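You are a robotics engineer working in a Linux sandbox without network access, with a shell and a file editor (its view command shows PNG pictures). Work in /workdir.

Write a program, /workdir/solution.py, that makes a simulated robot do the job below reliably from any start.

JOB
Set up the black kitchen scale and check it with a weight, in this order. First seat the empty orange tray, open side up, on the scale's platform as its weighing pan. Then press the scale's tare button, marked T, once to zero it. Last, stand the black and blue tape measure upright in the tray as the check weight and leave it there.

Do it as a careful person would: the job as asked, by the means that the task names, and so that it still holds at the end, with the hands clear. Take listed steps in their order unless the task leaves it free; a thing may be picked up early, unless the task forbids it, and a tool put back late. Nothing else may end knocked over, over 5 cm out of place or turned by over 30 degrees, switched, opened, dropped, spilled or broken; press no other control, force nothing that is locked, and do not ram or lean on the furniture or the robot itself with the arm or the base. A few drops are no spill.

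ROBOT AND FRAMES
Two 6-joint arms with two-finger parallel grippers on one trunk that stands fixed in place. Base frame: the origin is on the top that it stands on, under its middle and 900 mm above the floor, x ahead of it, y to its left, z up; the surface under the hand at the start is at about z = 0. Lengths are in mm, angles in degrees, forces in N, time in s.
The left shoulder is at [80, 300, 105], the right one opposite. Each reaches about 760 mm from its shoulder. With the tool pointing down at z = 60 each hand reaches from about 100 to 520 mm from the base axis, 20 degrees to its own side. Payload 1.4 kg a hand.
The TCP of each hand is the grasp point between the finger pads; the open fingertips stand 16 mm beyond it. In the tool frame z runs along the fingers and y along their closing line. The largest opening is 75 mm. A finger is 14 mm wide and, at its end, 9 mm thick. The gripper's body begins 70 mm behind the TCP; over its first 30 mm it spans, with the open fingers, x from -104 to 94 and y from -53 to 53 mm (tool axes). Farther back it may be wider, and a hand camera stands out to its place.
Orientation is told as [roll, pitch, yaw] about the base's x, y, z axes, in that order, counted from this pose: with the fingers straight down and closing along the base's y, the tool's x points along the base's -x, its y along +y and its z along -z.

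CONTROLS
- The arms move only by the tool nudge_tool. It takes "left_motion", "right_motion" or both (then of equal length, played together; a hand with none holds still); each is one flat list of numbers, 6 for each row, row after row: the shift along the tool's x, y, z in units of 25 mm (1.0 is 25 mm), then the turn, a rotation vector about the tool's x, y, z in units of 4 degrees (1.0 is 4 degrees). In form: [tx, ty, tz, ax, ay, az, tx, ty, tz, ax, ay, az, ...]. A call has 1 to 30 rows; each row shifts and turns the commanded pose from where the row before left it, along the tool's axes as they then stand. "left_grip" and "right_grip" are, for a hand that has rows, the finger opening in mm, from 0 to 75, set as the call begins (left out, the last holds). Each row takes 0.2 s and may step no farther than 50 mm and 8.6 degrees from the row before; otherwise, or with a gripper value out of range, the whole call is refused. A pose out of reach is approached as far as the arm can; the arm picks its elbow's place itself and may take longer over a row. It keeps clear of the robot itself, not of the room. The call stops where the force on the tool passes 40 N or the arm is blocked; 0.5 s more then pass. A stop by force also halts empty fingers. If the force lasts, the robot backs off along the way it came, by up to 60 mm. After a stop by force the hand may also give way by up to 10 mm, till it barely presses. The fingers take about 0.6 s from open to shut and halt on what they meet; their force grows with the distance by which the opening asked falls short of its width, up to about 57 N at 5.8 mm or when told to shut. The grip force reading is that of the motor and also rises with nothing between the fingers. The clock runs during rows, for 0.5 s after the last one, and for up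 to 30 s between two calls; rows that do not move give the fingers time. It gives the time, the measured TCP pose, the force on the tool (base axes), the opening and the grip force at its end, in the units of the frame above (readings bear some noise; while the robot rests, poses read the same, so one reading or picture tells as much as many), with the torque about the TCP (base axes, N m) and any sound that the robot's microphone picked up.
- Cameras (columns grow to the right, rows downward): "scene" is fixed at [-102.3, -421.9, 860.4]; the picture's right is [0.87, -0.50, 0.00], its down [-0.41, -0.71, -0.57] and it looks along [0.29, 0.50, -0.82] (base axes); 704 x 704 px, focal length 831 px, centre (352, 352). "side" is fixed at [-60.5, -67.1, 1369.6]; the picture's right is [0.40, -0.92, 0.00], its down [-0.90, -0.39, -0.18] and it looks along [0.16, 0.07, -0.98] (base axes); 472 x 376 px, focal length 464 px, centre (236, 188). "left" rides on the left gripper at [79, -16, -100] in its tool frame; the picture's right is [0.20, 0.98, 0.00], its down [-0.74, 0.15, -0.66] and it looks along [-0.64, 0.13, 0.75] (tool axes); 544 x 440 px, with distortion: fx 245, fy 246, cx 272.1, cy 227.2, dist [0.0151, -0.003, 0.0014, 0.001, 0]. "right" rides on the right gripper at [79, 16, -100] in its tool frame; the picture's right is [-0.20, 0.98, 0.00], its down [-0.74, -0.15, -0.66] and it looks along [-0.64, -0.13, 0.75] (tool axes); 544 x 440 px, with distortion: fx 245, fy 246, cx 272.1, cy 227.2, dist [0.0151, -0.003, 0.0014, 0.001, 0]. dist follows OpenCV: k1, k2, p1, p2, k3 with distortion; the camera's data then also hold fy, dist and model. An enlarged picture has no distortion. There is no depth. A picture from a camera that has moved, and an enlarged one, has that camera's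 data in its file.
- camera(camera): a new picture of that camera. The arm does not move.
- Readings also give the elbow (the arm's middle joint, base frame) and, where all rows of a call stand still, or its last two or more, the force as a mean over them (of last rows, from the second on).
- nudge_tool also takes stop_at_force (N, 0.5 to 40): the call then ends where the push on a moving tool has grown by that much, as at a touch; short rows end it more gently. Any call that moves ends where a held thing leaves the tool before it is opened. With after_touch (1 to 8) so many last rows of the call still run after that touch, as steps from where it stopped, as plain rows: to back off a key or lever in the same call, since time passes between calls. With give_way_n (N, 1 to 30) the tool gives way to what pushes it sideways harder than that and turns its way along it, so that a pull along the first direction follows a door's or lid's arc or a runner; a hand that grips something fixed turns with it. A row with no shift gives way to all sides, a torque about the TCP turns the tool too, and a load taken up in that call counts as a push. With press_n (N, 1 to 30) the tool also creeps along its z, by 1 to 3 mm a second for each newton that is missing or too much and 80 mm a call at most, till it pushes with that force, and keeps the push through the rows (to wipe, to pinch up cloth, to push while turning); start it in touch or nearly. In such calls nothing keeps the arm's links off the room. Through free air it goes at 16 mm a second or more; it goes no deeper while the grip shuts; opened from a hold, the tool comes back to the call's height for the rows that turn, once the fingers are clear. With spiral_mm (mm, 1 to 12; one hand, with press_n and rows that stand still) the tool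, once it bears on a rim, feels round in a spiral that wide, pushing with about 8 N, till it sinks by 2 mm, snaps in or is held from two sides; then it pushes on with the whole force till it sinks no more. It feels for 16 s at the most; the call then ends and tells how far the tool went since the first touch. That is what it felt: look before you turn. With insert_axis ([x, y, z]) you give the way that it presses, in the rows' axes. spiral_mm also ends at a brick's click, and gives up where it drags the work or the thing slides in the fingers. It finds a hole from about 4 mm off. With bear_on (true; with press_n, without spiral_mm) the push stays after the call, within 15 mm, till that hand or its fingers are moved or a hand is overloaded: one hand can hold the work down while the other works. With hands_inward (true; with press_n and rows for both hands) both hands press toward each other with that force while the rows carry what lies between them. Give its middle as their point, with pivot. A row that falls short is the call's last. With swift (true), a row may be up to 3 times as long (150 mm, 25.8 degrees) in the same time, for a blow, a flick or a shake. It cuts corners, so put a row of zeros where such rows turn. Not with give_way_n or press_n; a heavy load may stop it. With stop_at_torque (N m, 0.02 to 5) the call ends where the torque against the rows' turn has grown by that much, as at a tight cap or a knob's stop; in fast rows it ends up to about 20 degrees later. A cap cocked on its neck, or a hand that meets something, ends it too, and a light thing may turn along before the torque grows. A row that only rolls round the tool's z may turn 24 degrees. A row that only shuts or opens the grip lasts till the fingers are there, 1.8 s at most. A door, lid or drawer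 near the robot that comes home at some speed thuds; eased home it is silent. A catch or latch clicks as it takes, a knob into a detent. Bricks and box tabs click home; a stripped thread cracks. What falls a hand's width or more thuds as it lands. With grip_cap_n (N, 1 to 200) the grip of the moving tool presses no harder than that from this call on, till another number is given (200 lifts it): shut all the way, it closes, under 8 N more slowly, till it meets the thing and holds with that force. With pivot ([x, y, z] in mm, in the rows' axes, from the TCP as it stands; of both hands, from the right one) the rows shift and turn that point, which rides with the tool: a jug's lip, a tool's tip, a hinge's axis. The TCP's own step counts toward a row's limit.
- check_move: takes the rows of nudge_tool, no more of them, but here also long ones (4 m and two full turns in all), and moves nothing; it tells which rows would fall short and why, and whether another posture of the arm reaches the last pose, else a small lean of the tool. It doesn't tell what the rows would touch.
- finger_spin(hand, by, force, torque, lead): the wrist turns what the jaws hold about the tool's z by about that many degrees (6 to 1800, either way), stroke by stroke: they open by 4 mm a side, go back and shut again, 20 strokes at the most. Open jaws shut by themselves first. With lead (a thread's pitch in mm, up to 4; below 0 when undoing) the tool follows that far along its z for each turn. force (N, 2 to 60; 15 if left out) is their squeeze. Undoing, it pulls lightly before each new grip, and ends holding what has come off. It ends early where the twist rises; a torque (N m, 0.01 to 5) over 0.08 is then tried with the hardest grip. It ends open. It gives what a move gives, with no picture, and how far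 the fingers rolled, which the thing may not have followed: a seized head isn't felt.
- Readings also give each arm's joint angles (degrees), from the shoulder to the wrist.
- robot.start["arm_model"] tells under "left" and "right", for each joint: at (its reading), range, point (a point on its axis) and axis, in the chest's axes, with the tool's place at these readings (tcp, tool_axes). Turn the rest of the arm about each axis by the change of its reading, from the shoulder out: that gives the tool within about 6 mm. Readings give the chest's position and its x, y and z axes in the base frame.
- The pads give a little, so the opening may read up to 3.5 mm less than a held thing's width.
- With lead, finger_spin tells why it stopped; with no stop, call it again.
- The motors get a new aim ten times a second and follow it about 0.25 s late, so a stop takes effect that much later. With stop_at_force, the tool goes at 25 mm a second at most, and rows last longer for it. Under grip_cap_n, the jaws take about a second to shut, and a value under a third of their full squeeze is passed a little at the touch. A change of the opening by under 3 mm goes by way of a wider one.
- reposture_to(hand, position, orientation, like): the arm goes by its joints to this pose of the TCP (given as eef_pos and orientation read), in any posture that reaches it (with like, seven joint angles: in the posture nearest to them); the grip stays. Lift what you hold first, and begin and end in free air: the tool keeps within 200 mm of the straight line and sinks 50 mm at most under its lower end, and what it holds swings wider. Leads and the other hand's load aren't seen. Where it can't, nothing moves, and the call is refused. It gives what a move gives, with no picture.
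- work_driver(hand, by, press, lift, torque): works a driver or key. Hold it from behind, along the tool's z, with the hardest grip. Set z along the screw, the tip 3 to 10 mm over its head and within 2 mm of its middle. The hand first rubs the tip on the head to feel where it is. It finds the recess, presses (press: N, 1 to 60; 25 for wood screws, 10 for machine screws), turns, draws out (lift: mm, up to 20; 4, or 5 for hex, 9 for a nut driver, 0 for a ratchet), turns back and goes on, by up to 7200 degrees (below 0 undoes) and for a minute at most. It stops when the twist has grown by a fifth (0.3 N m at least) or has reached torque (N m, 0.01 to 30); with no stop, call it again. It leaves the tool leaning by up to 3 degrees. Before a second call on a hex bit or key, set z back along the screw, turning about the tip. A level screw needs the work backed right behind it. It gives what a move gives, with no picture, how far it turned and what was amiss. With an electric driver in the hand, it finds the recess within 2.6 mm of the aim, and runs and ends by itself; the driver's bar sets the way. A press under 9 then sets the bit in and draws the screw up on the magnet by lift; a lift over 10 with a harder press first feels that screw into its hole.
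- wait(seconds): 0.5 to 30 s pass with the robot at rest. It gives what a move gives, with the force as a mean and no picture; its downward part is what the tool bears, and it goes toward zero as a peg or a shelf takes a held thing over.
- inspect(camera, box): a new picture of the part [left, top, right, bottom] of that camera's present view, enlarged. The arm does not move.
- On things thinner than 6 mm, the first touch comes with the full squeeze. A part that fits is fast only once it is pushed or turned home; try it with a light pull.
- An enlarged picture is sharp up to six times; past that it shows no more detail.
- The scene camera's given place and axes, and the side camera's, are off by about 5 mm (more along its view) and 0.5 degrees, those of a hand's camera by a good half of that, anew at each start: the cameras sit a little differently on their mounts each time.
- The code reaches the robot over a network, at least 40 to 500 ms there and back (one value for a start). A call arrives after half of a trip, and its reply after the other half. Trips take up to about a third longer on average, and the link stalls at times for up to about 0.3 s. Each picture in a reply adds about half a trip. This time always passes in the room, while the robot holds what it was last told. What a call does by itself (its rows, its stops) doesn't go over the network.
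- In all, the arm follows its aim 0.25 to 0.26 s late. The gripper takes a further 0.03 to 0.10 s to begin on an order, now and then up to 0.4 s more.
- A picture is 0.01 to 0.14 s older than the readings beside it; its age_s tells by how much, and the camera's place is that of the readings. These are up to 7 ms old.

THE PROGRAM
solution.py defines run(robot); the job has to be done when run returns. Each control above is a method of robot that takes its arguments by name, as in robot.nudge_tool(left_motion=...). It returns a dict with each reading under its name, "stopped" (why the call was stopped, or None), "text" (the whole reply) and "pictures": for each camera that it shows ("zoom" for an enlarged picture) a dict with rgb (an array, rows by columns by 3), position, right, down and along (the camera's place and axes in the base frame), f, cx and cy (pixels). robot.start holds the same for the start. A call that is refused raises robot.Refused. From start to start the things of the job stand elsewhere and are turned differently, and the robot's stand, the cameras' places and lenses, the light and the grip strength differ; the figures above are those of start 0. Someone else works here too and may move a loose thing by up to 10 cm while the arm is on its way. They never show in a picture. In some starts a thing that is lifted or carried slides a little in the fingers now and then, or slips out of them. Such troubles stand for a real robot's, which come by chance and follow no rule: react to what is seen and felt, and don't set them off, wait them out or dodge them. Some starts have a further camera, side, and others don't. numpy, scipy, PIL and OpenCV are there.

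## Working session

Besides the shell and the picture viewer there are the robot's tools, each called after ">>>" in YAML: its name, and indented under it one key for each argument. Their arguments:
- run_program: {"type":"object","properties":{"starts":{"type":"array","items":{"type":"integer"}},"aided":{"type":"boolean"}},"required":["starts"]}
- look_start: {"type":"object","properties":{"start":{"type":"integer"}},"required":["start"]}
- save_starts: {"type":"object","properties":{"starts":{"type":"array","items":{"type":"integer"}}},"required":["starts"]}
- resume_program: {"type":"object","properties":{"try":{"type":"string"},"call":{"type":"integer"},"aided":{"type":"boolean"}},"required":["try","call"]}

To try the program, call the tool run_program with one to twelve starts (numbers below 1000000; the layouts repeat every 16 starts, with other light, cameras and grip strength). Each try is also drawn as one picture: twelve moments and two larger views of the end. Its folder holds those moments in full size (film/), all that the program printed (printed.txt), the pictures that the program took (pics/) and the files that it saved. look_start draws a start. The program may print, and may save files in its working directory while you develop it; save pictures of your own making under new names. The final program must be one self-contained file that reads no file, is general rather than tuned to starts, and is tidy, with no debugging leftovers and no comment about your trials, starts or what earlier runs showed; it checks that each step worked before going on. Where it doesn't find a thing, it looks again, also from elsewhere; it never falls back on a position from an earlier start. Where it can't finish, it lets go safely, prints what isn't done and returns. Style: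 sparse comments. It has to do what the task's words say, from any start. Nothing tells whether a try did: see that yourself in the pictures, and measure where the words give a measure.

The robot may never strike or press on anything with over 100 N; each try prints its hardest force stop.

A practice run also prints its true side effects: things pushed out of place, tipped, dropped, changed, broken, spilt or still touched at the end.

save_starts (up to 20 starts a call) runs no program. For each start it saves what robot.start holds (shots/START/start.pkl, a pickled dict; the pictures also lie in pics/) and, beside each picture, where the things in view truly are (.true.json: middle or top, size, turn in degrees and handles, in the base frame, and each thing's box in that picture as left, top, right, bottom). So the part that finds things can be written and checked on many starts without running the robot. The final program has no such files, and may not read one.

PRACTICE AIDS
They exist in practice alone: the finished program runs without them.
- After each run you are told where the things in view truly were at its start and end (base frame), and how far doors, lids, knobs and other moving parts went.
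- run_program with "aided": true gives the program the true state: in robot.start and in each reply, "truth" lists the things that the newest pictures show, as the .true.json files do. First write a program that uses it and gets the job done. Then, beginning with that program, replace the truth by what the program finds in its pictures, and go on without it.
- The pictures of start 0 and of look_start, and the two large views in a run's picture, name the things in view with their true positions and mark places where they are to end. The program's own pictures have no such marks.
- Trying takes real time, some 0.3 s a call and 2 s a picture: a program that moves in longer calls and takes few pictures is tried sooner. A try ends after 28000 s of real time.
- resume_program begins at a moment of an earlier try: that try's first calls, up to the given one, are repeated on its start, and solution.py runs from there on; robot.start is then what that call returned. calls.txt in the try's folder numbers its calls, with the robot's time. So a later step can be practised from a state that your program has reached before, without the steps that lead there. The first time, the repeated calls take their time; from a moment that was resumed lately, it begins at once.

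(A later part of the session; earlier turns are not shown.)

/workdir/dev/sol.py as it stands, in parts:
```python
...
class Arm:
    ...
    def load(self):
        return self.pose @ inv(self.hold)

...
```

View /workdir/tmp/a.png

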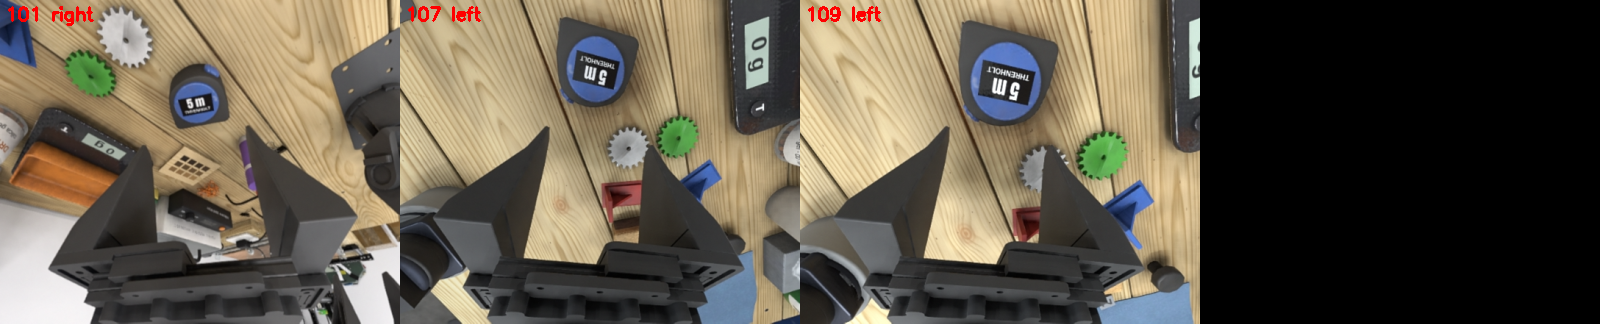

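```bash
cd /workdir/dev; cat > t_506.py <<'E'
from t_plan import *
L=pickle.load(open(f'../runs/{sys.argv[1]}/log.pkl','rb'))
last={}
for i,(n,k,r) in enumerate(L):
    if 'truth' in r and r.get('pictures'):
        th=r['truth']['things'] if isinstance(r['truth'],dict) else r['truth']
        for o in th:
            if any(w in o['name'] for w in ('gear','bracket','tray','sanding','coaster','glue stick','cube')):
                c=np.array(o['centre'],float); key=next((kk for kk in last if kk[0]==o['name'] and np.linalg.norm(last[kk][0]-c)<45),None)
                v=(c,o.get('yaw'),o.get('tilt'))
                if key is None: key=(o['name'],len(last)); print(i+1,'new',o['name'],v,o.get('size'))
                elif np.linalg.norm(last[key][0]-c)>0.5 or last[key][1]!=v[1]: print(i+1,'  moved',o['name'],v)
                last[key]=v
E
python3 t_506.py 046_start506; ls ../runs/046_start506/film
```

```text
1 new printed tray (array([240., 109.,  15.]), 0.0, 0) [150.0, 110.0, 30.0]
1 new scorched coaster (array([350., 215.,   3.]), -82.0, 0) [90.0, 90.0, 6.0]
1 new printed cube (array([ 270., -185.,   10.]), 95.0, 0) [20.0, 20.0, 20.0]
1 new glue stick cap (array([230., 230.,  79.]), -90.0, 0) [26.0, 26.0, 26.0]
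4 new plywood coaster (array([225., 530.,   3.]), -87.0, 0) [90.0, 90.0, 6.0]
4 new glue stick (array([230., 230.,  39.]), -90.0, 0) [24.0, 24.0, 78.0]
16 new printed gear (array([295.,  10.,   4.]), -53.0, 0) [52.0, 51.0, 8.0]
16 new printed bracket (array([325., -65.,  20.]), 21.0, 0) [58.0, 38.0, 40.0]
16 new printed gear (array([220.,  25.,   4.]), -90.0, 0) [52.0, 51.0, 8.0]
18 new printed bracket (array([220., -45.,  20.]), -16.0, 0) [58.0, 38.0, 40.0]
18 new sanding block (array([ 240., -120.,   15.]), -10.0, 0) [110.0, 62.0, 30.0]
18 new printed cube (array([ 210., -185.,   10.]), 58.0, 0) [20.0, 20.0, 20.0]
25 new printed tray (array([241., 107.,  73.]), 0.0, 2) [150.0, 110.0, 30.0]
29 new printed tray (array([491.,  66.,  70.]), -90.0, 2) [150.0, 110.0, 30.0]
39   moved printed tray (array([499.,  68.,  33.]), -91.0, 0)
77   moved printed gear (array([244.,  17.,   4.]), -87.0, 0)
77   moved printed gear (array([306.,   8.,   4.]), -53.0, 0)
115   moved printed bracket (array([221., -45.,  20.]), -16.0, 0)
123   moved printed bracket (array([222., -45.,  20.]), -16.0, 0)
132   moved printed bracket (array([224., -44.,  20.]), -17.0, 0)
140   moved printed bracket (array([226., -44.,  20.]), -17.0, 0)
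148   moved printed bracket (array([229., -44.,  20.]), -17.0, 0)
157   moved printed bracket (array([231., -43.,  20.]), -18.0, 0)
164   moved printed bracket (array([237., -41.,  20.]), -19.0, 0)
166   moved printed bracket (array([238., -41.,  20.]), -19.0, 0)
172   moved printed bracket (array([243., -40.,  20.]), -21.0, 0)
176   moved printed gear (array([248.,  20.,   4.]), -87.0, 0)
176   moved printed bracket (array([249., -41.,  20.]), -23.0, 0)
194   moved printed tray (array([535.,  66.,  33.]), -91.0, 0)
194   moved printed gear (array([267.,  51.,   4.]), -87.0, 0)
194   moved printed bracket (array([251., -41.,  20.]), -26.0, 0)
227   moved printed tray (array([536.,  67.,  73.]), -91.0, 1)
229   moved printed tray (array([496.,  69.,  74.]), -91.0, 2)
238   moved printed tray (array([500.,  69.,  33.]), -90.0, 0)
267   moved printed gear (array([286.,  83.,   4.]), -88.0, 0)
276   moved printed tray (array([498.,  69.,  33.]), -90.0, 0)
00_0s.png
01_34s.png
02_69s.png
03_95s.png
04_132s.png
05_172s.png
06_232s.png
07_300s.png
08_406s.png
09_551s.png
10_690s.png
11_848s.png
```

```bash
cd /workdir/dev; cat truepose.py | head -70; ls ../runs/046_start506/pics | tr '\n' ' ' | cut -c1-1500; cat replay.py
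```

```text
from mosaic import *
import os
X0,X1,Y0,Y1,S=-120,620,-350,400,2
if os.path.exists('map0.png'): M0=cv2.imread('map0.png'); M18=cv2.imread('map18.png')
else:
    cs=[dict(p,position=p['position']-[3.5,1.8,0]) for t,p in pics('004','mosaic')]
    M0=mosaic(cs,0,X0,X1,Y0,Y1,S); M18=mosaic(cs,18,X0,X1,Y0,Y1,S); cv2.imwrite('map0.png',M0); cv2.imwrite('map18.png',M18)
def undist(c):
    if 'dist' not in c: return c
    K=np.array([[c['f'],0,c['cx']-.5],[0,c['fy'],c['cy']-.5],[0,0,1]]); K2=K.copy(); K2[1,1]=c['f']
    d={k:v for k,v in c.items() if k not in('dist','fy')}; d['rgb']=cv2.undistort(c['rgb'],K,np.array(c['dist']),None,K2); return d
def camR(c): return np.stack([c['right'],c['down'],c['along']],1)
def hp(im):
    g=cv2.cvtColor(im,cv2.COLOR_BGR2GRAY).astype(np.float32); return cv2.GaussianBlur(g,(0,0),1.3)-cv2.GaussianBlur(g,(0,0),8)
H0,H18=hp(M0),hp(M18)
def true_cam(c,shift=(0,0),vis=None):
    """shift: where start 0's frame origin lies in this start's frame"""
    c=undist(c); c=dict(c,position=c['position']-[shift[0],shift[1],0])
    for it,(rad,thr) in enumerate([(50,4),(16,2),(8,1.2)]):
        P=[];U=[]
        for z,Hm in((0,H0),(18,H18)):
            with np.errstate(all='ignore'): im,ok=rect(c,z,X0,X1,Y0,Y1,S)
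            h=hp(im); w=24
            for i in range(w+rad,h.shape[0]-w-rad,20):
                for j in range(w+rad,h.shape[1]-w-rad,20):
                    x,y=X1-i/S,Y1-j/S
                    onscale=372<x<590 and -13<y<153
                    if onscale!=(z==18): continue
                    d=np.array([x,y,z])-c['position']
                    if d@c['along']<20 or np.linalg.norm(d)>3.2*-d[2]: continue
                    if not(ok[i-w,j-w] and ok[i+w,j+w] and ok[i-w,j+w] and ok[i+w,j-w]): continue
                    r=cv2.matchTemplate(Hm[i-w-rad:i+w+rad,j-w-rad:j+w+rad],h[i-w:i+w,j-w:j+w],cv2.TM_CCOEFF_NORMED)
                    _,m,_,(a,b)=cv2.minMaxLoc(r)
                    if m<.7 or min(a,b)<1 or max(a,b)>2*rad-1: continue
                    r2=r.copy(); cv2.circle(r2,(a,b),6,0,-1)
                    if r2.max()>m-.03: continue
                    da=(r[b,a+1]-r[b,a-1])/(2*(2*r[b,a]-r[b,a+1]-r[b,a-1])); db=(r[b+1,a]-r[b-1,a])/(2*(2*r[b,a]-r[b+1,a]-r[b-1,a]))
                    P.append([x-(b+db-rad)/S,y-(a+da-rad)/S,z]); U.append(proj(c,[x,y,z]))
        if len(P)<10: return None
        K=np.array([[c['f'],0,c['cx']],[0,c['f'],c['cy']],[0,0,1]]); P=np.array(P);U=np.array(U)
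        R=camR(c).T
        ok,rv,tv,inl=cv2.solvePnPRansac(P,U,K,None,cv2.Rodrigues(R)[0],(-R@c['position']).reshape(3,1),True,1000,thr)
        if not ok: return None
        R=cv2.Rodrigues(rv)[0]
        c=dict(c,position=(-R.T@tv).ravel(),right=R[0],down=R[1],along=R[2],inl=(len(inl),len(P)))
    return dict(c,position=c['position']+[shift[0],shift[1],0])
def report(run,pat,shift=(0,0)):
    last=None; out={}
    for t,r in load(run):
        if 'time_s' in r: last=r
        for cam,p in r.get('pictures',{}).items():
            if cam in('left','right') and re.fullmatch(pat,t):
                c=true_cam(p,shift)
                if c is None: print(t,'fail'); continue
                dR=camR(c)@camR(p).T; tcp=np.array(last[cam+'_eef_pos']); Rt=from_rpy(last[cam+'_orientation'])
                tt=c['position']+dR@(tcp-p['position'])
                rv=Rot.from_matrix(dR).as_rotvec(degrees=True)
                print(t,c['inl'],'q',ik(cam,tcp,Rt),'rot base',rv,'tool',Rt.T@rv,'dcam',c['position']-p['position'],'dtcp',tt-tcp)
                out[t]=c
    return out
if __name__=='__main__':
    o=report(sys.argv[1],sys.argv[2],tuple(map(float,sys.argv[3:5])) or (0,0)); pickle.dump(o,open(f'true_{sys.argv[1]}.pkl','wb'))
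000_left.json 000_left.png 000_right.json 000_right.png 000_scene.json 000_scene.png 000_side.json 000_side.png 004_scene.json 004_scene.png 005_zoom.json 005_zoom.png 006_zoom.json 006_zoom.png 007_zoom.json 007_zoom.png 008_zoom.json 008_zoom.png 009_zoom.json 009_zoom.png 011_zoom.json 011_zoom.png 012_zoom.json 012_zoom.png 014_side.json 014_side.png 015_zoom.json 015_zoom.png 019_left.json 019_left.png 022_left.json 022_left.png 025_left.json 025_left.png 030_left.json 030_left.png 035_left.json 035_left.png 049_left.json 049_left.png 052_left.json 052_left.png 054_left.json 054_left.png 062_left.json 062_left.png 063_zoom.json 063_zoom.png 067_left.json 067_left.png 069_left.json 069_left.png 080_left.json 080_left.png 084_left.json 084_left.png 086_left.json 086_left.png 097_left.json 097_left.png 103_right.json 103_right.png 107_right.json 107_right.png 125_right.json 125_right.png 132_left.json 132_left.png 134_left.json 134_left.png 142_left.json 142_left.png 145_left.json 145_left.png 151_left.json 151_left.png 154_left.json 154_left.png 161_left.json 161_left.png 164_left.json 164_left.png 170_left.json 170_left.png 173_left.json 173_left.png 179_left.json 179_left.png 182_left.json 182_left.png 189_left.json 189_left.png 191_left.json 191_left.png 197_left.json 197_left.png 199_left.json 199_left.png 206_left.json 206_left.png 208_left.json 208_left.png 210_left.json 210_left.png 229_left.json 229_left.png 251_left.json 251_left.png 253_left.json 253_left.png 255
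"""cell=replay(run, upto): runs the program on logged replies; returns the cell when call number upto+1 is asked for"""
import sol,glob,pickle,sys
from vis import *
class Stop(BaseException): pass
def replay(run,upto=10**9,verbose=False):
    L=pickle.load(open(glob.glob(f'/workdir/runs/{run}*')[0]+'/log.pkl','rb')); box={}
    def note(*a):
        if verbose: print(f'[{R.i}]',*[x.name if isinstance(x,Model) else (f'sup {x.support:.2f} len {x.length:.0f}/{x.marks:.0f} {place(x.pose)} {heading(x.pose):.1f} {lean(x.pose):.1f}' if isinstance(x,Fit) else x) for x in a if not isinstance(x,(View,Plan))])
    sol.note=note
    class R:
        start=L[0][2]; i=1
        class Refused(Exception): pass
        def __getattr__(s,name):
            def f(**k):
                if R.i>=min(upto,len(L)) or L[R.i][0]!=name: print('stop at',R.i,name); raise Stop
                R.i+=1; return L[R.i-1][2]
            return f
    init=sol.Cell.__init__
    def grab(s,r): init(s,r); box['c']=s
    sol.Cell.__init__=grab
    try: sol.run(R())
    except Stop: pass
    sol.Cell.__init__=init
    return box['c'],L
```

```bash
cd /workdir/dev; ls; wc -l p*.py
```

```text
after.sh
after2.sh
base0.py
base1.py
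brief.sh
build.py
calls.py
col.py
e.py
e1.py
ed.py
exp1.py
exp10.py
exp11.py
exp12.py
exp13.py
exp14.py
exp2.py
exp3.py
exp4.py
exp5.py
exp6.py
exp7.py
exp8.py
exp9.py
final_024.py
final_027.py
final_033.py
final_038.py
final_044pre.py
fitq.py
fits.py
hook.py
kin.py
map0.png
map18.png
mosaic.py
moved.py
old
p1_geom.py
p2_vision.py
p3_motion.py
p4_cell.py
p5_plan.py
p6_job.py
probe.py
probe_lift.py
rectp.py
replay.py
sheet.py
shots.py
sol.py
t_310.py
t_420.py
t_421.py
t_451.py
t_451b.py
t_458.py
t_487.py
t_506.py
t_a.py
t_b.py
t_edge.py
t_edge2.py
t_edge3.py
t_f.py
t_f2.py
t_f3.py
t_f4.py
t_g.py
t_g2.py
t_hand.py
t_ly2.py
t_lying.py
t_mast.py
t_nb.py
t_off.py
t_oracle.py
t_plan.py
t_press.py
t_probe.py
t_probe2.py
t_probe3.py
t_probe4.py
t_r2.py
t_r3.py
t_r4.py
t_rand.py
t_reg.py
t_rel.py
t_s.py
t_scene.py
t_slip.py
t_w.py
t_x.py
t_y.py
t_z.py
true_004.pkl
truepose.py
vis.py
  209 p1_geom.py
  379 p2_vision.py
  287 p3_motion.py
  185 p4_cell.py
  215 p5_plan.py
  274 p6_job.py
   21 probe.py
   15 probe_lift.py
 1585 total
```

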